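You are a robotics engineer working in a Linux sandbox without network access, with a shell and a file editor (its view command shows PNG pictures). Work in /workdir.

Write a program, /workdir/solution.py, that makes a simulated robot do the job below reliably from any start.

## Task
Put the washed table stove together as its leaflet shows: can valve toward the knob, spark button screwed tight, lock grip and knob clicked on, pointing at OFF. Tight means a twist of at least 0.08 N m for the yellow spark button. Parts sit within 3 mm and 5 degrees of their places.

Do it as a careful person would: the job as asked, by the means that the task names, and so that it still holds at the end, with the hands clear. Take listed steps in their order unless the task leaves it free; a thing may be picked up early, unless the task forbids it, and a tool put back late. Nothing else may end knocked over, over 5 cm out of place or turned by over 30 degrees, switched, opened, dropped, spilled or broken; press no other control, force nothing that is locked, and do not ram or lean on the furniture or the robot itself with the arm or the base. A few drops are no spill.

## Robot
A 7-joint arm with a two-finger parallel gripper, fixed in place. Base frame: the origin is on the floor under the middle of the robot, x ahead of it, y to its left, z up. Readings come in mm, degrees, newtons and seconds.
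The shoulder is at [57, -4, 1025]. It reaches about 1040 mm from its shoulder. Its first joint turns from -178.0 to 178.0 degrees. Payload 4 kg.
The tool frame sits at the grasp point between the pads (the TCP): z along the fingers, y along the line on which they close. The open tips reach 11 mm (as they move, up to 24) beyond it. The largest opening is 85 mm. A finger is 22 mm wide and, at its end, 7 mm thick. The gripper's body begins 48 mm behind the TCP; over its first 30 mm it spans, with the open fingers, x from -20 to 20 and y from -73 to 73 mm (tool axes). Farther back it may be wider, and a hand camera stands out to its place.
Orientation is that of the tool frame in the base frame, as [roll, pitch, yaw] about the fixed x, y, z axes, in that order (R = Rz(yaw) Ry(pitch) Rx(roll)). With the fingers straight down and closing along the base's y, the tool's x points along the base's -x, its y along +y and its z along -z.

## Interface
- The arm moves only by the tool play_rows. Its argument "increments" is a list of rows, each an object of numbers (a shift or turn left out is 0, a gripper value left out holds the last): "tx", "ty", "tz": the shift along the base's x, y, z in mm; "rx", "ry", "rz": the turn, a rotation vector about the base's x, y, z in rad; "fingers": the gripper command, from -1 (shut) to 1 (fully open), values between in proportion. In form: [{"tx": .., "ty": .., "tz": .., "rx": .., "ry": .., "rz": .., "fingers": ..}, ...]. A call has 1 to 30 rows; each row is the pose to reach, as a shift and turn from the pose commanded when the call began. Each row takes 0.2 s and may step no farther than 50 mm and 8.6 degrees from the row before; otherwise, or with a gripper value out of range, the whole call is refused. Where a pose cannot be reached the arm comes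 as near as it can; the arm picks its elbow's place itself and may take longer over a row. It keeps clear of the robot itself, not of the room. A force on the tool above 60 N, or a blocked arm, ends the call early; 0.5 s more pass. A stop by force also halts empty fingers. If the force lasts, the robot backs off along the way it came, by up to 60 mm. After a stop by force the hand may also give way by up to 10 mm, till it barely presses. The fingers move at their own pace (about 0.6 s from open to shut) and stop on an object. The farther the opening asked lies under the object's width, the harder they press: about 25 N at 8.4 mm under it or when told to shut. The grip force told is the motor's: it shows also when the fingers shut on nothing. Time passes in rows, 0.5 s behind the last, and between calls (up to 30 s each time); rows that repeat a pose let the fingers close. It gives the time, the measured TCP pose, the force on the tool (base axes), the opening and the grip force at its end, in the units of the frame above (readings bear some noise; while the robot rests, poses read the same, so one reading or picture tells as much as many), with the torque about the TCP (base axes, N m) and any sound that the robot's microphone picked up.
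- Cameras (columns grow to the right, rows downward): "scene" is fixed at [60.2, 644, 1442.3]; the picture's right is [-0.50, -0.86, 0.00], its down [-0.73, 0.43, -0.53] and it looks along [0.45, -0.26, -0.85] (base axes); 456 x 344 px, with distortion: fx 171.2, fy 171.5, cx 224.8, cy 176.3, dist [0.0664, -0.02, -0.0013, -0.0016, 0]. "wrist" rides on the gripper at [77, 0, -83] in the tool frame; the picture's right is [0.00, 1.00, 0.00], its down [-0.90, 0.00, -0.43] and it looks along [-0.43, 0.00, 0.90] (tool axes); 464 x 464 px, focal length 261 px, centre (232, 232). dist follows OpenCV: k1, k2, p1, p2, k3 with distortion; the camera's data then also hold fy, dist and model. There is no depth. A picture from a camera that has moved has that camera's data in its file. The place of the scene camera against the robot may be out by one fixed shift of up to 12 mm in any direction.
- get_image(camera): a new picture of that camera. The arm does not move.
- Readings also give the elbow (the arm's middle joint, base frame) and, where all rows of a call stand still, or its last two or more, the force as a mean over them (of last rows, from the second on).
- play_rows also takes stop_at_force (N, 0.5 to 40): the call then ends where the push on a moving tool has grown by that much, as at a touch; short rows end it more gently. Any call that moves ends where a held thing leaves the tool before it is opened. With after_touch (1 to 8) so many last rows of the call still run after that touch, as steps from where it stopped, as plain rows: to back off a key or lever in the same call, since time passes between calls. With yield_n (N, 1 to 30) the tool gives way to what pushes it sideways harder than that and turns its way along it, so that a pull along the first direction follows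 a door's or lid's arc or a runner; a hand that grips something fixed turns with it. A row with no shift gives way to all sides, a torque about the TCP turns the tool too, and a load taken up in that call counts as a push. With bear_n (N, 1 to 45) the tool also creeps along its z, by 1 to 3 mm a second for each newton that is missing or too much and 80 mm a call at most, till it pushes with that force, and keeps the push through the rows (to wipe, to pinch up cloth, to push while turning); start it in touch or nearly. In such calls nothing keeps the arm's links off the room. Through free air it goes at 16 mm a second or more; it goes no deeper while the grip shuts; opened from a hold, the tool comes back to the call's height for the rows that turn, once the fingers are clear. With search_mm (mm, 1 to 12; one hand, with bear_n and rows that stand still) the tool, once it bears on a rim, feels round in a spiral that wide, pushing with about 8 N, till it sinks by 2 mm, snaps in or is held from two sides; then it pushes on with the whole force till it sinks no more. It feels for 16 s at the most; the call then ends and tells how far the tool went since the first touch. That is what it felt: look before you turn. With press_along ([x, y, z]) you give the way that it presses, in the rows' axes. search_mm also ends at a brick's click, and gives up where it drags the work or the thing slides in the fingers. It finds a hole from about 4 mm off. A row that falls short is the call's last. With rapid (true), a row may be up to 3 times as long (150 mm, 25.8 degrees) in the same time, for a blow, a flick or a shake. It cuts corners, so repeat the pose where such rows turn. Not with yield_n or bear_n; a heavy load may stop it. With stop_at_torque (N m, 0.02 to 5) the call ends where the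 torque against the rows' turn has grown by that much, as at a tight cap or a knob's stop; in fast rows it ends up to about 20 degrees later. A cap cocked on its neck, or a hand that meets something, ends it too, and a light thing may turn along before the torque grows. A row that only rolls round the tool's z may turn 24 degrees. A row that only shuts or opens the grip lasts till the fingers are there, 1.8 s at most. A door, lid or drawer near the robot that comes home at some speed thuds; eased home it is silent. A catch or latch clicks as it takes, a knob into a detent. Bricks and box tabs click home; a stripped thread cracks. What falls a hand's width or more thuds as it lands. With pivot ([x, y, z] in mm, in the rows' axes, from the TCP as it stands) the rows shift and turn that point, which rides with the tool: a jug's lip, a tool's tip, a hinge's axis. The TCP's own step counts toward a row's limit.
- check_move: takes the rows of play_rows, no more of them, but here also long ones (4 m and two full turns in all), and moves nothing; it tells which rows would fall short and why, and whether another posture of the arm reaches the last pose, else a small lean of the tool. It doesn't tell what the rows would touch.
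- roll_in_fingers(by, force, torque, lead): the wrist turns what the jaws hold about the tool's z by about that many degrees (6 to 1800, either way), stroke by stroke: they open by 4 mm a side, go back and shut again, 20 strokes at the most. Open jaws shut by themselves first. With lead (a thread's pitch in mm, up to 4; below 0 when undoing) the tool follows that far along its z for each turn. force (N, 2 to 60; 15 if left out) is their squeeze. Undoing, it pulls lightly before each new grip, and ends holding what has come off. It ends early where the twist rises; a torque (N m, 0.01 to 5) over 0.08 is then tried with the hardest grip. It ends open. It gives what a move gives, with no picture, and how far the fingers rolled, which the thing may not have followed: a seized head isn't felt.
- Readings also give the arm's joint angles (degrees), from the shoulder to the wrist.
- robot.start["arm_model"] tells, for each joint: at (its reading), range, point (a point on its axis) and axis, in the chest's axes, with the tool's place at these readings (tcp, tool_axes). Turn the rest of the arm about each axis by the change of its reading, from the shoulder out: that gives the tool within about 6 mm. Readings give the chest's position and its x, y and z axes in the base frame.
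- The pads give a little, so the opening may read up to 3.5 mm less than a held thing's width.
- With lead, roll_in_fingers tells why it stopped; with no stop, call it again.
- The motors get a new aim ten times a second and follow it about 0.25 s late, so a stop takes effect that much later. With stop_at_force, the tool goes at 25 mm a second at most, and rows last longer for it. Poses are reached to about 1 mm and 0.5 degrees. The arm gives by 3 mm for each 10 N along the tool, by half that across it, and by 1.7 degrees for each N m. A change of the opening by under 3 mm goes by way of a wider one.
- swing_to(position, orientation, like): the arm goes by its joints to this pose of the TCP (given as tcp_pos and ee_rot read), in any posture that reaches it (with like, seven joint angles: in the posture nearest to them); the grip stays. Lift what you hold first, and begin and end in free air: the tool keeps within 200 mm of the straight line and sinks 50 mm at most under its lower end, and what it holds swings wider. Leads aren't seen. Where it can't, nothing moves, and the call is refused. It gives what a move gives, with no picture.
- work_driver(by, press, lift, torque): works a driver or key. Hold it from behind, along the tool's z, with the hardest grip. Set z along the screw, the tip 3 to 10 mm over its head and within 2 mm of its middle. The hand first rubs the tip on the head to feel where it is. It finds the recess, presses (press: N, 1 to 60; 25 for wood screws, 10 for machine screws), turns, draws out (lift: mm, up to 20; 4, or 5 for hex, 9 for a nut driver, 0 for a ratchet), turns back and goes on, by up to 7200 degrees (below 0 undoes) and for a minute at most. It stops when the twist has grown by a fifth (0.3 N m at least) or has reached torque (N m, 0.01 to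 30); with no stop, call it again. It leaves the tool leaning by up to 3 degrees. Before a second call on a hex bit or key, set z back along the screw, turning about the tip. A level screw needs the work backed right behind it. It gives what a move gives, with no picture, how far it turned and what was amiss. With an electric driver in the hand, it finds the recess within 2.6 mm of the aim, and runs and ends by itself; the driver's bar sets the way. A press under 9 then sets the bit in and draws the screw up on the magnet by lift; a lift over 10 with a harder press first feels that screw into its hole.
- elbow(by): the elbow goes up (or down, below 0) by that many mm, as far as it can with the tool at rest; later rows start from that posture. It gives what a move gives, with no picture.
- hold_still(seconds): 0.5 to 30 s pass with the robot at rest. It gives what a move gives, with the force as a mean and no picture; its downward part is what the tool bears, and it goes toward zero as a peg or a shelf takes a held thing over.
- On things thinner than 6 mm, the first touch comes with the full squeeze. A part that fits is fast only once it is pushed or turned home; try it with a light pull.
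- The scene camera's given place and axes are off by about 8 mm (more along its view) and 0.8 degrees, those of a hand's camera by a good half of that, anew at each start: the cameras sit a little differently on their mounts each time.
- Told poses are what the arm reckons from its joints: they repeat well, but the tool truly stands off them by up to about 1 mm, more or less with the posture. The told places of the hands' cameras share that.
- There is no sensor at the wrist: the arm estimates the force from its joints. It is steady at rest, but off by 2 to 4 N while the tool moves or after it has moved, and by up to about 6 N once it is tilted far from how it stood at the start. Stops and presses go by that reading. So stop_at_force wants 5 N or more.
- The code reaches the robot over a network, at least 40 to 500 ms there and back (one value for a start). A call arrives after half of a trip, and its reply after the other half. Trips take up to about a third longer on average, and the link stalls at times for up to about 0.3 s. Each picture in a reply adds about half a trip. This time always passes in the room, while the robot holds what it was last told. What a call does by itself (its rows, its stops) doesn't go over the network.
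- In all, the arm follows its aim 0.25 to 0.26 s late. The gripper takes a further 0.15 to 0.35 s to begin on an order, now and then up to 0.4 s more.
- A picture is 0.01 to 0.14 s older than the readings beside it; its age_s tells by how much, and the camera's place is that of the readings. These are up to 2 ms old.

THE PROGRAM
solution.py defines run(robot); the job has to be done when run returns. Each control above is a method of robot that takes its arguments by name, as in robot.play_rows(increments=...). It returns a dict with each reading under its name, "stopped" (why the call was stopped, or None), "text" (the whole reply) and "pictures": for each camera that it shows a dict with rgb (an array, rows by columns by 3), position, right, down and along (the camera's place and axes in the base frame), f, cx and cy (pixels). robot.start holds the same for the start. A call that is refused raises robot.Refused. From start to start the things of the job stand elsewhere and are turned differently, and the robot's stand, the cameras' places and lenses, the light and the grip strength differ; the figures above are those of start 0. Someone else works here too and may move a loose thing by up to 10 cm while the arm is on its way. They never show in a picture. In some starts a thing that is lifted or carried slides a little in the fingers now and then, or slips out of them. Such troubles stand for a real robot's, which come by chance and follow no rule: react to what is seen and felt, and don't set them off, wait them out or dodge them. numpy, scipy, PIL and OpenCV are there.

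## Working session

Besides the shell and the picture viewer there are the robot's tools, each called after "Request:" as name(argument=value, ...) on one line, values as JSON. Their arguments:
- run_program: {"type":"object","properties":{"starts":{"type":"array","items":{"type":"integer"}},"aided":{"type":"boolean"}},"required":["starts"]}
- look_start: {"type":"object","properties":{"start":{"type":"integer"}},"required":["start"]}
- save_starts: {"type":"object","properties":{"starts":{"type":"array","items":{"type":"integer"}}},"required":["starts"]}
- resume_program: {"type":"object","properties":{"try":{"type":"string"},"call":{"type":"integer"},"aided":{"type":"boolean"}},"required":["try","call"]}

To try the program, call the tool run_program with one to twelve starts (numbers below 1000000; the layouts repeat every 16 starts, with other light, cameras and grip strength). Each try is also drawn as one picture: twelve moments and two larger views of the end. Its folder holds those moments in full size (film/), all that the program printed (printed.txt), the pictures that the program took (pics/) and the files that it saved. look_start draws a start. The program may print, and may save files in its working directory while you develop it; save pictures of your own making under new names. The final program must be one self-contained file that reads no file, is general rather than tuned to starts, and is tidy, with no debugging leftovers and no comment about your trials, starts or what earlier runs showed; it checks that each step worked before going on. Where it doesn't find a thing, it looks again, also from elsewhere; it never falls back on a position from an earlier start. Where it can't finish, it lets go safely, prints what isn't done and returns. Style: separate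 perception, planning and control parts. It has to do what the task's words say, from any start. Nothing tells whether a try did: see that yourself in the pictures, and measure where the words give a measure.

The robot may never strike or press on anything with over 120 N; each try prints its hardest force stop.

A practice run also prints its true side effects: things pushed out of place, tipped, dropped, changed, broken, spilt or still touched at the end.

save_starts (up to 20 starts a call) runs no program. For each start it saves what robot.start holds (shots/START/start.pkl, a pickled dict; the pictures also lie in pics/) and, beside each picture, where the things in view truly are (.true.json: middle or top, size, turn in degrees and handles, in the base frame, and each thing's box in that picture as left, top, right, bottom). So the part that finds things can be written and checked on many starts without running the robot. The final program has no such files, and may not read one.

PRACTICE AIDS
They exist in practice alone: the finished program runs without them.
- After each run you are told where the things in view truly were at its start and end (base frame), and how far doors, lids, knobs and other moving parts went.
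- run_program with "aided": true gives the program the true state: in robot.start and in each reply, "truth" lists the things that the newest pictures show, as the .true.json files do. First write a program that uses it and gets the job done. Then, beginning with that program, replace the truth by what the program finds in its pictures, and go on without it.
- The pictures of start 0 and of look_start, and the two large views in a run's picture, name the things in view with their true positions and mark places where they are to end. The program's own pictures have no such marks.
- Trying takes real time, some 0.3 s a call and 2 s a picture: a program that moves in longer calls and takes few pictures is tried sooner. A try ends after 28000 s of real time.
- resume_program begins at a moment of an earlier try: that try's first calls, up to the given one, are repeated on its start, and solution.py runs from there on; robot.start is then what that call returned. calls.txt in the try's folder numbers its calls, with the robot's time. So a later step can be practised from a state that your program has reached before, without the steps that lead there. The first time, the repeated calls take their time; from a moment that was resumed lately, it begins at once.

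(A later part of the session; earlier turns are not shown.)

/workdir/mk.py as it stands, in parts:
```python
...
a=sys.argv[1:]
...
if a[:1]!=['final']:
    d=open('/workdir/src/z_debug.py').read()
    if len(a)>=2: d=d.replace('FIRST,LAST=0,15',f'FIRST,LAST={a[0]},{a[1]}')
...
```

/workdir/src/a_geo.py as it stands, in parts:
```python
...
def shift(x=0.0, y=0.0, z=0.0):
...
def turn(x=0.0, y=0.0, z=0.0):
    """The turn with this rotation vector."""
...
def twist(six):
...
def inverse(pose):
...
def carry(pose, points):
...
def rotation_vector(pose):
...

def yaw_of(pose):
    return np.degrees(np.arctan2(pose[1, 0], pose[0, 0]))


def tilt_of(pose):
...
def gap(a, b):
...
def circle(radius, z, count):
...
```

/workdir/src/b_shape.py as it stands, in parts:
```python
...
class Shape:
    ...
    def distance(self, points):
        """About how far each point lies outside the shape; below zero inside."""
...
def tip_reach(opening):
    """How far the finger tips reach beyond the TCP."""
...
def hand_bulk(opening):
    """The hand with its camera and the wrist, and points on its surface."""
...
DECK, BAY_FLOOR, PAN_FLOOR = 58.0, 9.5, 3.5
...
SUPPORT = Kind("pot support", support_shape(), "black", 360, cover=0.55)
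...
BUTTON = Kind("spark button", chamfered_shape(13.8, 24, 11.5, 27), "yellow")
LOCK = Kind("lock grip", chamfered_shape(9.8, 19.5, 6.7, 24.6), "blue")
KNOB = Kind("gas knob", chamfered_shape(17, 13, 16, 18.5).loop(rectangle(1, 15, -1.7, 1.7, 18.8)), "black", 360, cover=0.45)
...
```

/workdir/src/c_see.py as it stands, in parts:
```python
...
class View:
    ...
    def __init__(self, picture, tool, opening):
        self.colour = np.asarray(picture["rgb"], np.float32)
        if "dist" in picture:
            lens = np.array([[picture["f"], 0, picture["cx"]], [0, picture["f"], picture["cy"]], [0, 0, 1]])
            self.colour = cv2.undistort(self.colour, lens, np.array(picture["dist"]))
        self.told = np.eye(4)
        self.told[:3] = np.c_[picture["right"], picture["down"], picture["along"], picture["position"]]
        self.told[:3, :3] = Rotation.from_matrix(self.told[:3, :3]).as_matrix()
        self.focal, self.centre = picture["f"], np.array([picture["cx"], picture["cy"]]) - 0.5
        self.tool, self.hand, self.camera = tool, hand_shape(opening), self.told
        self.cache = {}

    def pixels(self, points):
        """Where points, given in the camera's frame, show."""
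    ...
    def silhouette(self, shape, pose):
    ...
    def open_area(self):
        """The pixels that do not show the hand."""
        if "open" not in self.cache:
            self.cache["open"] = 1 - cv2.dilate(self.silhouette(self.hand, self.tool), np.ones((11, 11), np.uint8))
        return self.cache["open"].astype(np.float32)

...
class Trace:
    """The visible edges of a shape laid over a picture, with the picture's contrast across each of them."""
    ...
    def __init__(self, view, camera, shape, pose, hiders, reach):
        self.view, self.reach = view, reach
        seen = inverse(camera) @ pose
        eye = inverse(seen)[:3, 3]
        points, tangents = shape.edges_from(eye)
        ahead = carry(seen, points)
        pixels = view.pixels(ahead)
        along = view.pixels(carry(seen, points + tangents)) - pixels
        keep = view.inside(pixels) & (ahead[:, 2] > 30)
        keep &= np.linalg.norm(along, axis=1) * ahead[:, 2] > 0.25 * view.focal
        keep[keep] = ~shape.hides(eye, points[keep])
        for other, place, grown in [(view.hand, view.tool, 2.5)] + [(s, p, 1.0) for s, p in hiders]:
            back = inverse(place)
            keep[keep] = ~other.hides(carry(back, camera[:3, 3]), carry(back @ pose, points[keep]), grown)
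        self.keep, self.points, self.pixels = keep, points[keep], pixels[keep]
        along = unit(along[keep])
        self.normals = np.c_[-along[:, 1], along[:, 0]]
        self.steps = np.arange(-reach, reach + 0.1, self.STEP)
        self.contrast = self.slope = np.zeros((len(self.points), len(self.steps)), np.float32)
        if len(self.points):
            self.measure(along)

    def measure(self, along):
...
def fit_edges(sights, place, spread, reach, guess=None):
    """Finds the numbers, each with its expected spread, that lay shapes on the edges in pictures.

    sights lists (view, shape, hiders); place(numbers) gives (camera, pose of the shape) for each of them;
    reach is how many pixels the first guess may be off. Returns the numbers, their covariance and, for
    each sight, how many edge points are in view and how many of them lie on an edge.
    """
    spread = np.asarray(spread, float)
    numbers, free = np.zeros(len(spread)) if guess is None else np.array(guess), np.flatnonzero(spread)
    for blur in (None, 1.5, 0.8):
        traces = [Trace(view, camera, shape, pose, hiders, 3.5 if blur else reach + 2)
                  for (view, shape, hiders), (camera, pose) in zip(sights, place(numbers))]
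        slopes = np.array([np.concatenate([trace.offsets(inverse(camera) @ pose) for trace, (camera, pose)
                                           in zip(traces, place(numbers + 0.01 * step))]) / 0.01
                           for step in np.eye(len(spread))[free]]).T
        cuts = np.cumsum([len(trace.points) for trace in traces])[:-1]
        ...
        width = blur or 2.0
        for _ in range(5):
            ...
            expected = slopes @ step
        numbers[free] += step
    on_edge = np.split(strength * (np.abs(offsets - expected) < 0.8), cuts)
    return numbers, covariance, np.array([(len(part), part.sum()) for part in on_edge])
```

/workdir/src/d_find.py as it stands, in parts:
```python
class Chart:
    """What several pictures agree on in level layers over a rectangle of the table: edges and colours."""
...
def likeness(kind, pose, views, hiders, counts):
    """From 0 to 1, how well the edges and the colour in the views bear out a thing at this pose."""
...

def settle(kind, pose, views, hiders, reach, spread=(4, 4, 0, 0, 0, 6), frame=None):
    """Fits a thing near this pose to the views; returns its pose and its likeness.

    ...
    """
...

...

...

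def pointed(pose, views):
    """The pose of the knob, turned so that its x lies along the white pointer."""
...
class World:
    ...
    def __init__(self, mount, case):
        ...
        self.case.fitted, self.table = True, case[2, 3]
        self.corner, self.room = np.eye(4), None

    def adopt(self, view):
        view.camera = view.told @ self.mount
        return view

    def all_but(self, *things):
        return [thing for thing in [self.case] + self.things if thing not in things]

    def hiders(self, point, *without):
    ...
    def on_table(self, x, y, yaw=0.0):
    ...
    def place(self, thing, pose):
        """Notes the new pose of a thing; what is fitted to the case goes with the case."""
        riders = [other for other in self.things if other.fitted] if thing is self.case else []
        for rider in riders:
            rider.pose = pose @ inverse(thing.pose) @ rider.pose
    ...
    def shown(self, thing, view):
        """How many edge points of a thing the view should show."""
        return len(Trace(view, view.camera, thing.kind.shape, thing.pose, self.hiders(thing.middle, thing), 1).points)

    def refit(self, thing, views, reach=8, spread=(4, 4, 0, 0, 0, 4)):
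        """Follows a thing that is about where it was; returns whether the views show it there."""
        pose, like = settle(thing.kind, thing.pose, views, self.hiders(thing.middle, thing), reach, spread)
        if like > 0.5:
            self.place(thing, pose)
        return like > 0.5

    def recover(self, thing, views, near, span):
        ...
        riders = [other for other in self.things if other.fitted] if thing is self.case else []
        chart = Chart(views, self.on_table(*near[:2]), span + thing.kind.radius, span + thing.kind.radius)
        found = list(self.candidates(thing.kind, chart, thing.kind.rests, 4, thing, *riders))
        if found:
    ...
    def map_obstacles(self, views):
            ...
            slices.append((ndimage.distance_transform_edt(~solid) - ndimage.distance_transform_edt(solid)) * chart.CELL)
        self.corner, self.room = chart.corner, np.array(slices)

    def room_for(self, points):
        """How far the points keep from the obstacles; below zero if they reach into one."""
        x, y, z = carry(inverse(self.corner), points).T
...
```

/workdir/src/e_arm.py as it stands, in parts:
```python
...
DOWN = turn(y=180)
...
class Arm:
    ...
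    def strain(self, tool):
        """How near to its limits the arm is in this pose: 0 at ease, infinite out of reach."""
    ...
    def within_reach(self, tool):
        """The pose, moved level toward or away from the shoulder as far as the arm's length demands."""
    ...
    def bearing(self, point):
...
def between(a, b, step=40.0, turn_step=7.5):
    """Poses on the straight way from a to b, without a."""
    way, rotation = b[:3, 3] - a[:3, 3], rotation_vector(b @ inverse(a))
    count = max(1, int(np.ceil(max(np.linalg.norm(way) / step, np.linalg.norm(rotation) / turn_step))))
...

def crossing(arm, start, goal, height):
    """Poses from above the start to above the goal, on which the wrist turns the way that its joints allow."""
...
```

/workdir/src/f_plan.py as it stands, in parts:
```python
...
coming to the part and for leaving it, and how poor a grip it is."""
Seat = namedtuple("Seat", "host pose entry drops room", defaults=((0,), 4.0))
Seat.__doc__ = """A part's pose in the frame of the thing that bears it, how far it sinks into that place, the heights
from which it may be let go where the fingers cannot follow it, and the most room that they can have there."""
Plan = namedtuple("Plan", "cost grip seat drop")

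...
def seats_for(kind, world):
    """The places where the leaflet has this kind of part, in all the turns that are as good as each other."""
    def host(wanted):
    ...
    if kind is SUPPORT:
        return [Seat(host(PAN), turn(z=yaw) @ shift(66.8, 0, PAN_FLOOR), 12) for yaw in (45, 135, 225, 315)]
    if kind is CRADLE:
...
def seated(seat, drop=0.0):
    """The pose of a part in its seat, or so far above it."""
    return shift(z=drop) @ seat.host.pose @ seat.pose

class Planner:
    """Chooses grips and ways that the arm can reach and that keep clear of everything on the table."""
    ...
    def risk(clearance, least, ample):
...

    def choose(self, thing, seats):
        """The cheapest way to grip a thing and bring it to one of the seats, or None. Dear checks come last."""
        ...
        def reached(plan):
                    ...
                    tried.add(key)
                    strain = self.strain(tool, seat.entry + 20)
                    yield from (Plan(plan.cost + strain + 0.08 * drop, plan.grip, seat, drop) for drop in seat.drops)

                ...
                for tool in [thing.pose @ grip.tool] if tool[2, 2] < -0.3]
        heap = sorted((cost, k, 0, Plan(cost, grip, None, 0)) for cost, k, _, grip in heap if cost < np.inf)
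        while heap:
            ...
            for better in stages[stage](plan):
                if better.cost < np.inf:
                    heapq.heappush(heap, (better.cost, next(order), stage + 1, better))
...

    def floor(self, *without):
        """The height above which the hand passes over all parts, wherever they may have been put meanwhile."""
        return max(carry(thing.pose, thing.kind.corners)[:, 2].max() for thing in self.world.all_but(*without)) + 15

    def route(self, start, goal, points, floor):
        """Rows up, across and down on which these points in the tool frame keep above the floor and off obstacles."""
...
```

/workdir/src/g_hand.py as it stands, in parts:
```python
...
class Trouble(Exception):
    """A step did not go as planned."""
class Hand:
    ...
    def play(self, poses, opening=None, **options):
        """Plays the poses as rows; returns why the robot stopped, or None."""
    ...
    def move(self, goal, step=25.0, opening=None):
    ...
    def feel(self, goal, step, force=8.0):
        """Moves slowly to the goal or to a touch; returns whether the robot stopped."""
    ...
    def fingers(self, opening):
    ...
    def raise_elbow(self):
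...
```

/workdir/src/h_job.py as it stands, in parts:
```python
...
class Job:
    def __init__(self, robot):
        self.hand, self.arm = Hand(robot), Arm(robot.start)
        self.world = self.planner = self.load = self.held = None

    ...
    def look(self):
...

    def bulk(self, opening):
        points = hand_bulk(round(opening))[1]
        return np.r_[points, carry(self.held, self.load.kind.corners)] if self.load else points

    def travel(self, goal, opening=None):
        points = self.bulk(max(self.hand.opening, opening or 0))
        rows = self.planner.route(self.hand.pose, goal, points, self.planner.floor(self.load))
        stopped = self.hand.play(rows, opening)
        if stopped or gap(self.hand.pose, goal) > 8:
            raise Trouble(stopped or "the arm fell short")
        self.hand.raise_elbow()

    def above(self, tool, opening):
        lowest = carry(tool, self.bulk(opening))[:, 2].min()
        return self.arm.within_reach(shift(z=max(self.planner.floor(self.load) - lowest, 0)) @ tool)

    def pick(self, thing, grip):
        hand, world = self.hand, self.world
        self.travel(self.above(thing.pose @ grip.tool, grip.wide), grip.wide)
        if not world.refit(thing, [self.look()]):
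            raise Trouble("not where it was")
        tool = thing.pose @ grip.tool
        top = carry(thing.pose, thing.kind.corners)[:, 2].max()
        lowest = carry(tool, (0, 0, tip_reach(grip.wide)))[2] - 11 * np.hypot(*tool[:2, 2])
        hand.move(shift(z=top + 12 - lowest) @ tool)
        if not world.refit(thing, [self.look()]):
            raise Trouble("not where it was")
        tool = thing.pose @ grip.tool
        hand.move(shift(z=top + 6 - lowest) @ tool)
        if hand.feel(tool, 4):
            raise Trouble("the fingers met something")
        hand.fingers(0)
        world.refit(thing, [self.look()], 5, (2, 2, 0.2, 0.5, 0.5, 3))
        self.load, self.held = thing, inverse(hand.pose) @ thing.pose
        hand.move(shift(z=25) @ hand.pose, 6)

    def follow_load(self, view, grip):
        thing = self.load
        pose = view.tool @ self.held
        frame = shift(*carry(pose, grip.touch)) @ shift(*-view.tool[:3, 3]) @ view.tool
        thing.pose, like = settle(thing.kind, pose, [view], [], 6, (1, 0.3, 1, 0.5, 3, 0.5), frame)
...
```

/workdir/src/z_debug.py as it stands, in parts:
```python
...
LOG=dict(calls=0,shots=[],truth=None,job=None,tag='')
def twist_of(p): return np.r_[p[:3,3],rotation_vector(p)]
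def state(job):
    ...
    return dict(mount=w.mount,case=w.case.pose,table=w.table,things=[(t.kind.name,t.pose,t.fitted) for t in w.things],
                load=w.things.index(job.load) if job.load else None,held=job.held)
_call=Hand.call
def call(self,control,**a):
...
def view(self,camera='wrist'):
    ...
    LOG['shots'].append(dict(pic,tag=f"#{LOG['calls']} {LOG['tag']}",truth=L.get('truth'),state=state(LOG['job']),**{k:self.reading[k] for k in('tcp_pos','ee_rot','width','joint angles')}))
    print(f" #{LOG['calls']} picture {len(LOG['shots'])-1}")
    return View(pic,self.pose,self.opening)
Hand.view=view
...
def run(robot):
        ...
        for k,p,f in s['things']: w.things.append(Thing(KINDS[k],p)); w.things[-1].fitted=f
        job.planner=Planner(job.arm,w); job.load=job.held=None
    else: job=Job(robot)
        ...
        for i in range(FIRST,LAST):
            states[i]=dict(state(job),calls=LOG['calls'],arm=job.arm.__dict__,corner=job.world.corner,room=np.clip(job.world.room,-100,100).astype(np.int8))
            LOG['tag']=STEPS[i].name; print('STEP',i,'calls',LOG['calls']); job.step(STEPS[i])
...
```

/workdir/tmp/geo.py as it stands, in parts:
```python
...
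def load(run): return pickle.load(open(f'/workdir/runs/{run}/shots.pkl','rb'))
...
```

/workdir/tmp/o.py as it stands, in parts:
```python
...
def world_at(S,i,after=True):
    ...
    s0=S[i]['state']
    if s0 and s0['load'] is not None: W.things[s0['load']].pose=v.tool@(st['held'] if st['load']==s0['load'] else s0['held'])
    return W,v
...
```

View /workdir/tmp/v.png

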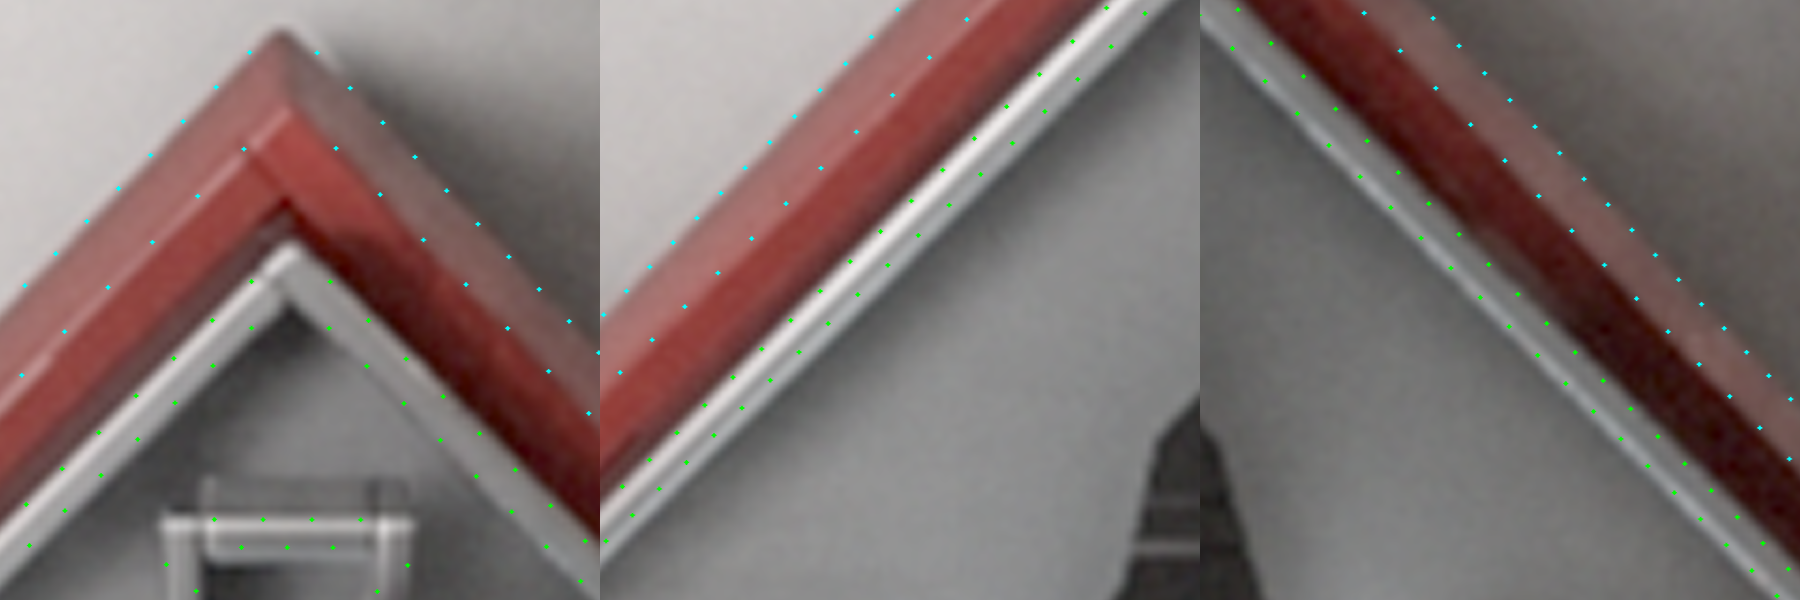

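```bash
cd /workdir && python - <<'EOF'
p='src/c_see.py'; s=open(p).read()
s=s.replace('''        self.cache = {}

    def pixels''','''        self.load, self.cache = [], {}

    def pixels''')
s=s.replace('''            self.cache["open"] = 1 - cv2.dilate(self.silhouette(self.hand, self.tool), np.ones((11, 11), np.uint8))''',
'''            masks = [self.silhouette(shape, pose) for shape, pose in [(self.hand, self.tool)] + self.load]
            self.cache["open"] = 1 - cv2.dilate(np.max(masks, axis=0), np.ones((11, 11), np.uint8))''')
s=s.replace('"""The pixels that do not show the hand."""','"""The pixels that show neither the hand nor its load."""')
s=s.replace('''        self.keep, self.points, self.pixels = keep, points[keep], pixels[keep]
''','''        self.keep, self.points, self.pixels = keep, points[keep], pixels[keep]
        self.slack = np.maximum(0.8, 0.6 * view.focal / ahead[keep, 2])
''')
s=s.replace('''    on_edge = np.split(strength * (np.abs(offsets - expected) < 0.8), cuts)
''','''    slack = np.concatenate([trace.slack for trace in traces])
    on_edge = np.split(strength * (np.abs(offsets - expected) < slack), cuts)
''')
open(p,'w').write(s)

p='src/d_find.py'; s=open(p).read()
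i=s.index('def settle('); j=s.index('def pointed(')
s=s[:i]+'''def settle(kind, pose, views, hiders, reach, spread=(4, 4, 0, 0, 0, 6), riders=()):
    """Fits a thing near this pose to the views; returns its pose and its likeness.

    spread tells how far its middle may be shifted and turned; riders are (shape, pose) of what moves with it.
    """
    spread, middle = np.array(spread, float), shift(*carry(pose, kind.middle))
    if not kind.period and tilt_of(pose) < 10:
        spread[5] = 0
    group = [(kind.shape, pose), *riders]

    def motion(numbers):
        return middle @ twist(numbers) @ inverse(middle)

    sights = [(view, member[0], hiders + view.load + [other for other in group if other is not member])
              for member in group for view in views]
    numbers, _, counts = fit_edges(sights, lambda numbers: [(view.camera, motion(numbers) @ place)
                                                            for _, place in group for view in views], spread, reach)
    pose = motion(numbers) @ pose
    return pose, likeness(kind, pose, views, hiders + list(riders), counts)


def settle_in_hand(kind, held, touch, views, reach, spread):
    """Fits a held part, given in the tool frame, that may have slid or swung about its touch with the pads."""
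    touch = shift(*touch)

    def moved(numbers):
        return touch @ twist(numbers) @ inverse(touch) @ held

    numbers, _, counts = fit_edges([(view, kind.shape, []) for view in views], lambda numbers: [
        (view.camera, view.tool @ moved(numbers)) for view in views], spread, reach)
    return moved(numbers), counts[:, 1].sum() / (counts[:, 0].sum() + 10)


'''+s[j:]
s=s.replace('''        self.corner, self.room = np.eye(4), None

    def adopt(self, view):
        view.camera = view.told @ self.mount
        return view

    def all_but(self, *things):
        return [thing for thing in [self.case] + self.things if thing not in things]
''','''        self.corner, self.room, self.ground = np.eye(4), None, None
        self.load = self.held = None

    def adopt(self, view):
        view.camera = view.told @ self.mount
        view.load = [(self.load.kind.shape, view.tool @ self.held)] if self.load else []
        return view

    def all_but(self, *things):
        return [thing for thing in [self.case] + self.things if thing not in things and thing is not self.load]

    def riders(self, thing):
        return [other for other in self.things if other.fitted] if thing is self.case else []
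''')
s=s.replace('''        riders = [other for other in self.things if other.fitted] if thing is self.case else []
        for rider in riders:''','''        for rider in self.riders(thing):''')
s=s.replace('''        return len(Trace(view, view.camera, thing.kind.shape, thing.pose, self.hiders(thing.middle, thing), 1).points)''',
'''        hiders = self.hiders(thing.middle, thing) + view.load
        return len(Trace(view, view.camera, thing.kind.shape, thing.pose, hiders, 1).points)''')
s=s.replace('''    def refit(self, thing, views, reach=8, spread=(4, 4, 0, 0, 0, 4)):
        """Follows a thing that is about where it was; returns whether the views show it there."""
        pose, like = settle(thing.kind, thing.pose, views, self.hiders(thing.middle, thing), reach, spread)
        if like > 0.5:
            self.place(thing, pose)
        return like > 0.5
''','''    def measure(self, thing, views, reach, spread):
        large = [rider for rider in self.riders(thing) if rider.kind.radius > 85]
        return settle(thing.kind, thing.pose, views, self.hiders(thing.middle, thing, *large), reach, spread,
                      [(rider.kind.shape, rider.pose) for rider in large])

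    def refit(self, thing, views, reach=8, spread=(4, 4, 0, 0, 0, 4), trust=1.0):
        """Follows a thing that is about where it was; returns whether the views show it there."""
        pose, like = self.measure(thing, views, reach, spread)
        if like > 0.45:
            self.place(thing, blend(thing.pose, pose, trust))
        return like > 0.45
''')
s=s.replace('''        riders = [other for other in self.things if other.fitted] if thing is self.case else []
        chart = Chart(views, self.on_table''','''        chart = Chart(views, self.on_table''').replace("4, thing, *riders))","4, thing, *self.riders(thing)))")
s=s.replace('''        self.corner, self.room = chart.corner, np.array(slices)
''','''        self.corner, self.room = chart.corner, np.array(slices)
        self.ground = ConvexHull(np.concatenate([carry(thing.pose, thing.kind.corners)[:, :2]
                                                 for thing in self.all_but()])).equations
''')
open(p,'w').write(s)

p='src/a_geo.py'; s=open(p).read()
s=s.replace('''def yaw_of(''','''def blend(a, b, share):
    """The pose at this share of the way from a to b."""
    way, rotation = b[:3, 3] - a[:3, 3], rotation_vector(b @ inverse(a))
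    return shift(*(a[:3, 3] + way * share)) @ turn(*(rotation * share)) @ shift(*-a[:3, 3]) @ a


def angle_between(a, b):
    return np.linalg.norm(rotation_vector(b @ inverse(a)))


def yaw_of(''')
open(p,'w').write(s)

p='src/e_arm.py'; s=open(p).read()
i=s.index('    way, rotation = b[:3, 3] - a[:3, 3], rotation_vector(b @ inverse(a))'); j=s.index('def crossing')
s=s[:i]+'''    count = max(1, int(np.ceil(max(gap(a, b) / step, angle_between(a, b) / turn_step))))
    return [blend(a, b, share) for share in np.arange(1, count + 1) / count]


'''+s[j:]
open(p,'w').write(s)

p='src/f_plan.py'; s=open(p).read()
s=s.replace('"host pose entry drops room", defaults=((0,), 4.0))','"host pose entry drops room cost", defaults=((0,), 4.0, 0.0))')
s=s.replace('Plan = namedtuple("Plan", "cost grip seat drop")','Plan = namedtuple("Plan", "cost thing grip seat drop")')
s=s.replace("shift(66.8, 0, PAN_FLOOR)","shift(67.0, 0, PAN_FLOOR)")
s=s.replace('''    return shift(z=drop) @ seat.host.pose @ seat.pose''','''    return shift(z=drop) @ (seat.host.pose @ seat.pose if seat.host else seat.pose)''')
s=s.replace('''    def choose(self, thing, seats):''','''    def choose(self, thing, seats, most=9.0):''')
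s=s.replace('''                    strain = self.strain(tool, seat.entry + 20)
                    yield from (Plan(plan.cost + strain + 0.08 * drop, plan.grip, seat, drop) for drop in seat.drops)''',
'''                    cost = plan.cost + seat.cost + self.strain(tool, seat.entry + 20)
                    yield from (plan._replace(cost=cost + 0.08 * drop, seat=seat, drop=drop) for drop in seat.drops)''')
s=s.replace("Plan(cost, grip, None, 0)) for cost, k, _, grip in heap if cost < np.inf)","Plan(cost, thing, grip, None, 0)) for cost, k, _, grip in heap if cost < most)")
s=s.replace("if better.cost < np.inf:","if better.cost < most:")
s=s.replace('''    def floor(self''','''    def spare_spots(self, thing):
        """Free places on the table, those first where the arm is most at ease."""
        world, spots = self.world, []
        for x, y in itertools.product(range(-300, 401, 35), range(-250, 1, 25)):
            spot = world.on_table(*carry(world.case.pose, (x, y, 0))[:2], self.arm.bearing(thing.middle))
            around = carry(spot, circle(thing.kind.radius, 10, 24))
            room = min(other.kind.shape.distance(carry(inverse(other.pose), np.r_[around, spot[None, :3, 3]])).min()
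                       for other in world.all_but(thing))
            on_ground = (world.ground @ [*spot[:2, 3], 1]).max() < -0.5 * thing.kind.radius
            if on_ground and min(room, world.room_for(around)) > 8:
                far = abs(np.linalg.norm(spot[:2, 3] - self.arm.shoulder[:2]) - 500)
                spots.append((far / 100 + self.risk(room, 0, 70), len(spots), spot))
        return [spot for _, _, spot in sorted(spots)]

    def detour(self, thing, seats):
        """The cheapest way to stand a thing on the table so that a new grip can bring it to a seat, or None."""
        pose, stands = thing.pose, []
        for spot in self.spare_spots(thing)[:1]:
            for yaw in range(0, 360, 20):
                if yaw < max(thing.kind.period, 1):
                    thing.pose = spot @ turn(z=yaw)
                    onward = self.choose(thing, seats, 6.0)
                    costs = [onward.cost + 2.5 if onward else np.inf] if yaw == 0 else costs
                stands.append(Seat(None, spot @ turn(z=yaw), 0, cost=costs[0]))
        thing.pose = pose
        return self.choose(thing, stands, 14.0)

    def next_move(self, kind):
        """The best plan that brings a part of this kind to its seat, or nearer to it; None if there is none."""
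        world = self.world
        seats = seats_for(kind, world)
        if kind is SUPPORT:
            free = [seat for seat in seats if not any(thing.fitted and gap(thing.pose, seated(seat)) < 10
                                                      for thing in world.things)]
            seats = [max(free, key=lambda seat: np.linalg.norm(seated(seat)[:3, 3] - self.arm.shoulder))]
        things = [thing for thing in world.things if thing.kind is kind and not thing.fitted]
        plans = [plan for plan in (self.choose(thing, seats) for thing in things) if plan]
        if min((plan.cost for plan in plans), default=np.inf) > 3.0:
            plans += [plan for plan in (self.detour(thing, seats) for thing in things) if plan]
        return min(plans, key=lambda plan: plan.cost, default=None)

    def floor(self''')
s=s.replace('''                if yaw < max(thing.kind.period, 1):
                    thing.pose = spot @ turn(z=yaw)
                    onward = self.choose(thing, seats, 6.0)
                    costs = [onward.cost + 2.5 if onward else np.inf] if yaw == 0 else costs
                stands.append(Seat(None, spot @ turn(z=yaw), 0, cost=costs[0]))
''','''                thing.pose, alike = spot @ turn(z=yaw), yaw % (thing.kind.period or 1)
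                if alike not in onward:
                    onward[alike] = self.choose(thing, seats, 6.0)
                if onward[alike]:
                    stands.append(Seat(None, thing.pose, 0, cost=onward[alike].cost + 2.5))
''').replace("pose, stands = thing.pose, []","pose, stands, onward = thing.pose, [], {}").replace("for yaw in range(0, 360, 20):\n                thing","for yaw in range(0, 360, 30):\n                thing")
s=s.replace('''    def floor(self, *without):''','''    def floor(self):''').replace("for thing in self.world.all_but(*without)) + 15","for thing in self.world.all_but()) + 15")
open(p,'w').write(s)

p='src/h_job.py'; s=open(p).read()
i=s.index('    def bulk(')
s=s[:i].replace("self.world = self.planner = self.load = self.held = None","self.world = self.planner = None")+'''    def bulk(self, opening):
        points, world = hand_bulk(round(opening))[1], self.world
        return np.r_[points, carry(world.held, world.load.kind.corners)] if world.load else points

    def travel(self, goal, opening=None):
        points = self.bulk(max(self.hand.opening, opening or 0))
        rows = self.planner.route(self.hand.pose, goal, points, self.planner.floor())
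        stopped = self.hand.play(rows, opening)
        if stopped or gap(self.hand.pose, goal) > 8:
            raise Trouble(stopped or "the arm fell short")
        self.hand.raise_elbow()

    def above(self, tool, opening):
        lowest = carry(tool, self.bulk(opening))[:, 2].min()
        return self.arm.within_reach(shift(z=max(self.planner.floor() - lowest, 0)) @ tool)

    def pick(self, thing, grip):
        hand, world = self.hand, self.world
        self.travel(self.above(thing.pose @ grip.tool, grip.wide), grip.wide)
        if not world.refit(thing, [self.look()]):
            raise Trouble("not where it was")
        tool = thing.pose @ grip.tool
        top = carry(thing.pose, thing.kind.corners)[:, 2].max()
        lowest = carry(tool, (0, 0, tip_reach(grip.wide)))[2] - 11 * np.hypot(*tool[:2, 2])
        hand.move(shift(z=top + 12 - lowest) @ tool)
        if not world.refit(thing, [self.look()]):
            raise Trouble("not where it was")
        tool = thing.pose @ grip.tool
        hand.move(shift(z=top + 6 - lowest) @ tool)
        if hand.feel(tool, 4):
            raise Trouble("the fingers met something")
        hand.fingers(0)
        view = self.look()
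        world.refit(thing, [view], 5, (2, 2, 0.2, 0.5, 0.5, 3))
        world.load, world.held, self.held_views = thing, inverse(hand.pose) @ thing.pose, [view]
        print("   held off", twist_of(world.held @ grip.tool))
        hand.move(shift(z=25) @ hand.pose, 6)

    def follow_load(self, view, grip):
        world = self.world
        kind, touch = world.load.kind, carry(inverse(grip.tool), grip.touch)
        held, like = settle_in_hand(kind, world.held, touch, [view], 6, (1, 0.3, 1, 0.5, 3, 0.5))
        print("   slid", twist_of(shift(*-touch) @ held @ inverse(world.held) @ shift(*touch)), round(like, 2))
        if np.linalg.norm(carry(held, kind.corners) - carry(world.held, kind.corners), axis=1).max() > 2.5:
            world.held = held
        world.adopt(view)

    def put(self, plan):
        hand, world, seat, thing = self.hand, self.world, plan.seat, plan.thing
        self.travel(self.above(seated(seat, seat.entry + 15) @ inverse(world.held), hand.opening))
        views = []
        for height in (seat.entry + 8, seat.entry + 3):
            views.append(self.look())
            self.follow_load(views[-1], plan.grip)
            if seat.host:
                print("   shown", world.shown(world.case, views[-1]))
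                world.refit(world.case, views, 8, (3, 3, 0, 0, 0, 0.3))
                if seat.host is not world.case:
                    world.refit(seat.host, views, 4, (1, 1, 0, 0, 0, 1), 0.3)
            hand.move(seated(seat, height) @ inverse(world.held))
        hand.move(seated(seat, height) @ inverse(world.held))
        stopped = hand.feel(seated(seat, plan.drop - (0 if plan.drop else 3)) @ inverse(world.held), 1.5)
        print("   ended", bool(stopped), twist_of(inverse(seated(seat)) @ hand.pose @ world.held))
        self.look()
        if (hand.pose @ world.held)[2, 3] - seated(seat, plan.drop)[2, 3] > 3 and thing.kind not in (LOCK, KNOB, BUTTON):
            hand.play([hand.pose] * 3, bear_n=10, search_mm=4, press_along=[0, 0, -1])
            print("   searched", twist_of(inverse(seated(seat)) @ hand.pose @ world.held))
            self.look()
        if thing.kind in (LOCK, KNOB):
            hand.play([hand.pose] * 12, bear_n=25, press_along=[0, 0, -1])
            print("   pressed", twist_of(inverse(seated(seat)) @ hand.pose @ world.held))
        if thing.kind is BUTTON:
            hand.call("roll_in_fingers", by=1080, force=25, torque=0.15, lead=2)
        hand.fingers(plan.grip.loose)
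        thing.pose, thing.fitted, world.load = seated(seat), seat.host is not None, None
        hand.move(shift(z=35) @ hand.pose, 6)
        hand.move(shift(z=50) @ hand.pose, opening=85)
        pose, view = thing.pose, self.look()
        world.refit(thing, [view], 6, (2, 2, 1, 2, 2, 3))
        print("   rests", twist_of(inverse(pose) @ thing.pose))

    def step(self, kind):
        while True:
            plan = self.planner.next_move(kind)
            print("PLAN", kind.name, round(plan.cost, 2), "tilt", round(tilt_of(plan.thing.pose @ plan.grip.tool @ DOWN)),
                  "width", plan.grip.width, "drop", plan.drop, "" if plan.seat.host else "DETOUR")
            self.pick(plan.thing, plan.grip)
            self.put(plan)
            if plan.thing.fitted:
                return
'''
open(p,'w').write(s)

p='src/z_debug.py'; s=open(p).read()
s=s.replace("load=w.things.index(job.load) if job.load else None,held=job.held)","load=w.things.index(w.load) if w.load else None,held=w.held)")
s=s.replace("job.planner=Planner(job.arm,w); job.load=job.held=None","job.planner=Planner(job.arm,w); w.ground=s['ground'] if 'ground' in s else ConvexHull(np.concatenate([carry(t.pose,t.kind.corners)[:,:2] for t in w.all_but()])).equations")
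s=s.replace("arm=job.arm.__dict__,","arm=job.arm.__dict__,ground=job.world.ground,")
s=s.replace("""    print(f" #{LOG['calls']} picture {len(LOG['shots'])-1}")\n""","""    print(f" #{LOG['calls']} pic {len(LOG['shots'])-1}")\n""")
open(p,'w').write(s)
p='tmp/o.py'; s=open(p).read()
s=s.replace("W.things[s0['load']].pose=v.tool","W.things[s0['load']].fitted=False; W.things[s0['load']].pose=v.tool")
open(p,'w').write(s)
EOF
cat > pr.sh <<'EOF'
#!/bin/bash
# pr.sh run [all]: condensed log
f=$(ls -d /workdir/runs/$1* | head -1)/printed.txt
if [ -n "$2" ]; then cut -c1-${W:-200} $f; else grep -v -E "pic [0-9]+$|elbow|play_[0-9]+ .*q3=-?[0-9]+ *$" $f | cut -c1-${W:-200}; fi
EOF
chmod +x pr.sh; python mk.py 7 15 010_start8
```

```text
resume at call 175
1472 lines
```

Request:
resume_program(try="010_start8", call=175, aided=true)

```text
start 8: the program ran to its end; ended at 734 s after 170 calls; force stops 0; side effects: none; picture: runs/011_start8/film.png
truly, at the start (base frame, mm): red stove case middle [323.0, 489.0, 777.0], turned -43.0 degrees; steel drip pan middle [133.0, 693.0, 749.0], turned -40.0 degrees; grey burner head middle [174.0, 384.0, 757.0], turned -44.0 degrees; brass burner cap middle [116.0, 431.0, 748.0], turned -45.0 degrees; black wind ring middle [36.0, 483.0, 753.0], turned 40.0 degrees; pot support middle [107.0, 360.0, 764.0], turned -56.0 degrees; pot support middle [221.0, 351.0, 764.0], turned -131.0 degrees; pot support middle [348.0, 231.0, 764.0], turned -127.0 degrees; pot support middle [455.0, 33.0, 764.0], turned 135.0 degrees; grey can cradle middle [484.0, 320.0, 754.0], turned -63.0 degrees; orange gas can middle [402.0, 180.0, 805.0], turned -141.0 degrees; black can cover middle [676.0, 276.0, 762.0],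 turned 62.0 degrees; green battery middle [523.0, 213.0, 765.0], turned -125.0 degrees; gas knob middle [272.0, 244.0, 749.0], turned 173.0 degrees; blue lock grip middle [595.0, 172.0, 752.0], turned 155.0 degrees; yellow spark button middle [422.0, 98.0, 753.0], turned 32.0 degrees
truly, at the end (base frame, mm): red stove case middle [323.0, 489.0, 777.0], turned -43.0 degrees; steel drip pan middle [294.0, 533.0, 807.0], turned -43.0 degrees; brass burner cap middle [293.0, 534.0, 834.0], turned -45.0 degrees; black wind ring middle [295.0, 533.0, 815.0], turned 42.0 degrees; pot support middle [227.0, 531.0, 826.0], turned -178.0 degrees; pot support middle [362.0, 535.0, 826.0], turned 2.0 degrees; pot support middle [297.0, 465.0, 826.0], turned -89.0 degrees; pot support middle [293.0, 601.0, 826.0], turned 92.0 degrees; grey can cradle middle [412.0, 450.0, 763.0], turned 137.0 degrees; black can cover middle [415.0, 444.0, 822.0], turned 136.0 degrees; blue lock grip middle [595.0, 172.0, 752.0], turned 155.0 degrees; yellow spark button middle [317.0, 392.0, 814.0], turned -98.0 degrees; stained membrane filter middle [633.0, 81.0, 816.0], turned -45.0 degrees; stained sediment filter middle [562.0, 11.0, 816.0], turned -45.0 degrees; sediment filter middle [725.0, -4.0, 846.0], turned -45.0 degrees; stove leaflet middle [547.0, 614.0, 873.0], turned -39.0 degrees
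 refit spark button False 0.39 [0. 0. 0. 0. 0. 0.] err [ 0.5 -1.5 -0.8] tilt 0
   held off [-0.1  0.8 -0.1  0.1 -0.2 -0. ]
 #330 play_6 t=645 z=801.5 F=[-0.4 -0.6 -1.4] w=28.0/32.4 q3=19  
 #331 play_14 t=649 z=901.4 F=[-1.  -1.2 -1. ] w=28.0/32.7 q3=21  
 #332 elbow t=650 z=901.4 F=[-1.4 -1.1 -1.2] w=28.0/33.3 q3=21  {'out of reach, approached as far as the arm can': 'row 1'}
 #333 pic 48
   slid [-1.1 -0.6 -0.2 -0.1 -2.2  0. ] 0.41
   shown 183
   refit stove case False 0.41 [0. 0. 0. 0. 0. 0.] err [ 2.  -1.   2.6] tilt 0
 #334 play_3 t=652 z=856.1 F=[-1.6  0.2  1.5] w=28.0/32.7 q3=19  
 #335 pic 49
   slid [-1.2 -0.6 -0.7 -0.1 -2.9  0. ] 0.5
   shown 164
   refit stove case True 0.45 [-0.7  0.4  0.   0.   0.  -0.3] err [ 1.8 -0.3  2.6] tilt 0
 #336 play_2 t=654 z=851.5 F=[-0.5 -0.9  0.7] w=28.0/33.1 q3=21  
 #337 play_2 t=656 z=850.5 F=[-1.  -1.1  0.6] w=28.0/32.7 q3=21  
 #338 play_12 t=658 z=844.9 F=[-0.7  0.5  0.3] w=28.0/32.9 q3=21 stopped in row 8: the force on the tool changed by as much a 
   ended True [-0.2 -0.1  9.1  0.   0.1  0.2]
 #339 pic 50
 #340 roll_ t=722 z=842.6 F=[-0.2 -0.4 -0.1] w=41.6/0.0 q3=49  {'fingers rolled': '840.0', 'strokes': '6'}
 #341 play_3 t=724 z=842.5 F=[-0.4 -0.4 -0.3] w=32.4/0.0 q3=49  
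 #342 play_7 t=726 z=878.0 F=[ 0.  -0.8 -2.4] w=32.4/0.1 q3=54  
 #343 play_3 t=728 z=927.0 F=[-0.8  0.5 -0.3] w=85.2/0.2 q3=62  
 #344 pic 51
   refit spark button True 0.76 [-1.2  0.   0.6  2.3 -0.8 -0. ] err [ 0.4  0.8 -0.2] tilt 0
   rests [-1.2  0.   0.6  2.3 -0.8 -0. ]
STEP 13 calls 344
PLAN lock grip 0.02 tilt 5 width 19.6 drop 0 
 #345 play_13 t=733 z=899.5 F=[0.9 0.5 1.7] w=37.6/0.0 q3=122  {'out of reach, approached as far as the arm can': 'row 9 (row 9: joint 6, 7 at its end (1 is at the shoulder); short by 27.0 mm and 6.0 degrees)'}
Traceback (most recent call last):
  File "solution.py", line 1469, in run
    LOG['tag']=STEPS[i].name; print('STEP',i,'calls',LOG['calls']); job.step(STEPS[i])
                                                                    ~~~~~~~~^^^^^^^^^^
  File "solution.py", line 1409, in step
    self.pick(plan.thing, plan.grip)
    ~~~~~~~~~^^^^^^^^^^^^^^^^^^^^^^^
  File "solution.py", line 1341, in pick
    self.travel(self.above(thing.pose @ grip.tool, grip.wide), grip.wide)
    ~~~~~~~~~~~^^^^^^^^^^^^^^^^^^^^^^^^^^^^^^^^^^^^^^^^^^^^^^^^^^^^^^^^^^
  File "solution.py", line 1332, in travel
    raise Trouble(stopped or "the arm fell short")
<run_path>.Trouble: the arm fell short
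cpu 11.924457207
```

```bash
cd /workdir && W=125 ./pr.sh 011 | sed 's/the force on the tool changed by as much a//' | head -150
```

```text
STEP 7 calls 175
PLAN pot support 5.9 tilt 40 width 11.5 drop 0 DETOUR
   refit pot support True 0.8 [-0.  -0.1  0.   0.   0.  -0.2] err [ 0.9  1.2 -0.3] tilt 0
   refit pot support True 0.77 [ 0.   0.1  0.   0.   0.  -0.7] err [ 0.9  1.2 -0.3] tilt 0
   refit pot support True 0.63 [0.6 0.3 0.1 0.  0.2 0.7] err [ 0.7  0.4 -0.2] tilt 0
   held off [-0.9  0.4  1.  -0.4  0.2 -0.7]
   slid [-0.  -0.  -1.   0.   0.1 -0. ] 0.66
   slid [-1.1  0.1 -0.6  0.  -0.1  0.1] 0.7
   ended False [ 0.8  0.2 -0.1  0.2 -0.3 -0.2]
   refit pot support True 0.82 [ 1.6 -0.1  1.  -0.1 -1.  -1. ] err [0.6 0.2 0.7] tilt 0
   rests [ 1.6 -0.1  1.  -0.1 -1.  -1. ]
PLAN pot support 0.0 tilt 1 width 11.5 drop 0 
   refit pot support True 0.75 [ 0.5 -0.1 -0.  -0.   0.  -0.3] err [1.  0.5 0.7] tilt 0
   refit pot support True 0.86 [-0.2  0.3  0.   0.  -0.   0.3] err [0.7 0.6 0.7] tilt 0
   refit pot support True 0.74 [ 0.1  1.1  0.  -0.1  0.1  0.3] err [0.2 0.6 0.7] tilt 1
   held off [-0.6  0.8 -0.6  0.1  0.1 -0.6]
   slid [1.6 0.1 1.2 0.1 0.4 0.2] 0.63
   shown 371
   refit stove case True 0.71 [-0.7 -0.2  0.   0.   0.  -0. ] err [0.9 1.1 2.6] tilt 0
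   refit drip pan True 0.77 [ 0.1  0.   0.  -0.  -0.   0. ] err [ 0.6  1.4 -0.6] tilt 0
   slid [ 1.3  0.   0.9  0.   0.  -0. ] 0.67
   shown 120
   refit stove case True 0.71 [ 0.  -0.1  0.   0.   0.  -0. ] err [0.9 1.  2.6] tilt 0
   refit drip pan True 0.8 [ 0.  0.  0.  0.  0. -0.] err [ 0.6  1.3 -0.6] tilt 0
 #216 play_13 t=396 z=866.4 F=[ 0.4 -0.6  0.1] w=12.0/32.9 q3=14 stopped in row 6: 
   ended True [-1.   0.3 13.7  0.2 -0.1  0.2]
 #218 play_3 t=404 z=854.8 F=[ 0.3 -1.   0.6] w=12.0/32.7 q3=13 stopped in row 3: it sank and bears again, or is held from t 
   searched [ 5.6  0.8  2.  -0.  -0.9  0.1]
   refit pot support True 0.47 [-2.7 -0.2 -0.1  0.1 -0.9 -0.7] err [-0.7  7.4 -1.3] tilt 0
   rests [-2.7 -0.2 -0.1  0.1 -0.9 -0.7]
STEP 8 calls 223
PLAN can cradle 0.66 tilt 5 width 76 drop 8 
   refit can cradle True 0.79 [-0.4  0.1  0.   0.   0.   0.2] err [ 0.6  0.9 -0.7] tilt 0
   refit can cradle True 0.76 [-0.2  0.2  0.   0.   0.  -0.1] err [ 0.5  0.6 -0.7] tilt 0
   refit can cradle True 0.75 [ 0.1 -0.4  0.4 -0.3 -0.4  0.1] err [ 0.8 -0.3 -0.3] tilt 0
   held off [ 0.2 -0.3  0.2  0.3 -0.6 -0.1]
   slid [-0.5  0.7  0.9 -0.6  0.2 -0.3] 0.62
   shown 287
   refit stove case True 0.62 [-0.3 -1.3  0.   0.   0.   0.5] err [-0.2  0.3  2.6] tilt 0
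   slid [-0.6  0.8  0.8 -0.6  0.  -0.1] 0.63
   shown 165
   refit stove case True 0.57 [ 0.1  0.1  0.   0.   0.  -0.1] err [-0.1  0.3  2.6] tilt 0
   ended False [ 0.2  0.4  8.1  0.1 -0.1  0.1]
   refit can cradle True 0.51 [-1.1  2.3 -0.4  0.5  0.6 -0.1] err [ 0.8  1.2 -0.6] tilt 0
   rests [-1.1  2.3 -0.4  0.5  0.6 -0.1]
STEP 9 calls 248
PLAN gas can 1.65 tilt 70 width 65 drop 10 
   refit gas can True 0.82 [-0.1  0.4  0.   0.   0.   0. ] err [ 0.8  1.4 -0.6] tilt 0
   refit gas can True 0.69 [ 0.7 -1.2  0.   0.   0.   0. ] err [ 0.5  0.1 -0.6] tilt 0
   refit gas can True 0.68 [-0.3  0.  -0.3  0.5  0.5  0. ] err [-0.7 -0.5 -0.9] tilt 0
   held off [ 0.7  0.1 -0.5  0.1 -0.6 -0. ]
   slid [ 1.2 -0.3  0.3 -0.   0.1  0.1] 0.71
   shown 37
   refit stove case True 0.63 [ 1.9 -0.5  0.   0.   0.  -0.2] err [ 1.  -1.4  2.6] tilt 0
   slid [ 1.7  0.1 -0.2  0.   0.2 -0.1] 0.7
   shown 116
   refit stove case False 0.3 [0. 0. 0. 0. 0. 0.] err [ 1.  -1.4  2.6] tilt 0
   ended False [ 4.9 -8.3 -0.7  0.4 -0.1 -0.1]
   refit gas can True 0.76 [ 3.6  1.1  0.8 -0.5 -1.4 -0. ] err [0.6 0.3 0.4] tilt 91
   rests [ 3.6  1.1  0.8 -0.5 -1.4 -0. ]
STEP 10 calls 271
PLAN can cover 0.0 tilt 0 width 12 drop 0 
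   refit can cover True 0.65 [-0.1 -0.7  0.   0.   0.  -0. ] err [1.  1.2 0.2] tilt 0
   refit can cover True 0.55 [-0.1  0.2  0.   0.   0.  -0.1] err [0.8 1.2 0.2] tilt 0
   refit can cover True 0.65 [ 0.8  0.  -0.3  0.2 -0.1  0.1] err [ 1.2 -0.2 -1.1] tilt 0
   held off [ 0.3 -0.5  0.6  0.5 -0.5 -0.1]
   slid [ 0.5  0.3  0.  -0.5  0.2  0. ] 0.78
   shown 155
   refit stove case True 0.63 [0.5 0.9 0.  0.  0.  0.3] err [ 2.  -1.   2.6] tilt 0
   slid [ 0.4  0.4  0.4 -0.7  0.1  0.1] 0.76
   shown 122
   refit stove case False 0.33 [0. 0. 0. 0. 0. 0.] err [ 2.  -1.   2.6] tilt 0
 #287 play_18 t=551 z=859.5 F=[0.2 0.6 0.3] w=14.0/32.5 q3=-3 stopped in row 17: the force on the tool changed by as much  
   ended True [-0.7 -0.2  5.7 -0.2  0.1 -0.1]
 #289 play_3 t=557 z=854.5 F=[-0.9 -0.5  0.1] w=14.0/33.3 q3=-1 stopped in row 3: it sank and bears again, or is held from t 
   searched [-4.5  1.3  0.9 -0.5  4.6 -0.4]
   refit can cover True 0.71 [-5.4  1.8  0.4  0.   3.2 -0.5] err [ 0.9 -0.3 -1.5] tilt 6
   rests [-5.4  1.8  0.4  0.   3.2 -0.5]
STEP 11 calls 294
PLAN battery 1.0 tilt 0 width 14 drop 11 
   refit battery True 0.72 [-0.7 -0.2  0.   0.   0.   0. ] err [-0.5  1.  -0.6] tilt 0
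   refit battery True 0.71 [-0.1  0.2  0.   0.   0.   0. ] err [-0.5  1.2 -0.6] tilt 0
   refit battery True 0.62 [ 0.1 -0.   0.  -0.1 -0.1  0. ] err [-0.5  1.2 -0.5] tilt 1
   held off [ 0.3  0.5  0.  -0.   0.2 -0. ]
   slid [ 0.3 -0.   0.1  0.1 -1.9  0. ] 0.82
   shown 278
   refit stove case False 0.36 [0. 0. 0. 0. 0. 0.] err [ 2.  -1.   2.6] tilt 0
   slid [-0.2  0.  -0.2  0.1 -1.8  0. ] 0.76
   shown 242
   refit stove case False 0.42 [0. 0. 0. 0. 0. 0.] err [ 2.  -1.   2.6] tilt 0
 #312 play_27 t=597 z=872.0 F=[-0.6 -0.9  0.8] w=14.0/33.1 q3=-17 stopped in row 6: the force on the tool changed by as much 
   ended True [ 0.5  1.  47.8  0.2 -0.3  0.1]
 #314 play_3 t=614 z=832.3 F=[-0.2 -0.1  1.4] w=14.0/33.2 q3=-17 stopped in row 3: it sank and bears again, or is held from t
   searched [-2.9 -1.   8.1 -1.5  0.3 -0.2]
   refit battery True 0.46 [-0.1 -0.2  0.   0.2 -0.2 -0. ] err [  3.2  -0.6 -10.5] tilt 0
   rests [-0.1 -0.2  0.   0.2 -0.2 -0. ]
STEP 12 calls 319
PLAN spark button 0.13 tilt 0 width 27.6 drop 0 
   refit spark button True 0.69 [ 0.6 -0.1  0.   0.   0.   0. ] err [1.4 0.6 0.2] tilt 0
   refit spark button True 0.62 [ 0.1 -0.   0.   0.   0.   0. ] err [1.5 0.5 0.2] tilt 0
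   refit spark button False 0.39 [0. 0. 0. 0. 0. 0.] err [ 0.5 -1.5 -0.8] tilt 0
   held off [-0.1  0.8 -0.1  0.1 -0.2 -0. ]
   slid [-1.1 -0.6 -0.2 -0.1 -2.2  0. ] 0.41
   shown 183
   refit stove case False 0.41 [0. 0. 0. 0. 0. 0.] err [ 2.  -1.   2.6] tilt 0
   slid [-1.2 -0.6 -0.7 -0.1 -2.9  0. ] 0.5
   shown 164
   refit stove case True 0.45 [-0.7  0.4  0.   0.   0.  -0.3] err [ 1.8 -0.3  2.6] tilt 0
 #338 play_12 t=658 z=844.9 F=[-0.7  0.5  0.3] w=28.0/32.9 q3=21 stopped in row 8: 
   ended True [-0.2 -0.1  9.1  0.   0.1  0.2]
 #340 roll_ t=722 z=842.6 F=[-0.2 -0.4 -0.1] w=41.6/0.0 q3=49  {'fingers rolled': '840.0', 'strokes': '6'}
   refit spark button True 0.76 [-1.2  0.   0.6  2.3 -0.8 -0. ] err [ 0.4  0.8 -0.2] tilt 0
   rests [-1.2  0.   0.6  2.3 -0.8 -0. ]
STEP 13 calls 344
PLAN lock grip 0.02 tilt 5 width 19.6 drop 0 
 #345 play_13 t=733 z=899.5 F=[0.9 0.5 1.7] w=37.6/0.0 q3=122  {'out of reach, approached as far as the arm can': 'row 9 (row
Traceback (most recent call last):
  File "solution.py", line 1469, in run
    LOG['tag']=STEPS[i].name; print('STEP',i,'calls',LOG['calls']); job.step(STEPS[i])
                                                                    ~~~~~~~~^^^^^^^^^^
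  File "solution.py", line 1409, in step
    self.pick(plan.thing, plan.grip)
    ~~~~~~~~~^^^^^^^^^^^^^^^^^^^^^^^
  File "solution.py", line 1341, in pick
    self.travel(self.above(thing.pose @ grip.tool, grip.wide), grip.wide)
    ~~~~~~~~~~~^^^^^^^^^^^^^^^^^^^^^^^^^^^^^^^^^^^^^^^^^^^^^^^^^^^^^^^^^^
  File "solution.py", line 1332, in travel
    raise Trouble(stopped or "the arm fell short")
<run_path>.Trouble: the arm fell short
cpu 11.924457207
```

```bash
cd /workdir && ./pr.sh 011 all | grep -E "STEP|pic" | tr '\n' ' ' | sed 's/ #[0-9]* pic//g'; cd tmp && python o.py 011 21,26,27,29,33,34,35,36,37,44,45,51 4 464
```

```text
STEP 7 calls 175  0  1  2  3  4  5  6  7  8  9  10  11  12  13  14 STEP 8 calls 223  15  16  17  18  19  20  21 STEP 9 calls 248  22  23  24  25  26  27  28 STEP 10 calls 271  29  30  31  32  33  34  35  36 STEP 11 calls 294  37  38  39  40  41  42  43  44 STEP 12 calls 319  45  46  47  48  49  50  51 STEP 13 calls 344     LOG['tag']=STEPS[i].name; print('STEP',i,'calls',LOG['calls']); job.step(STEPS[i])     self.pick(plan.thing, plan.grip)   File "solution.py", line 1341, in pick 
```

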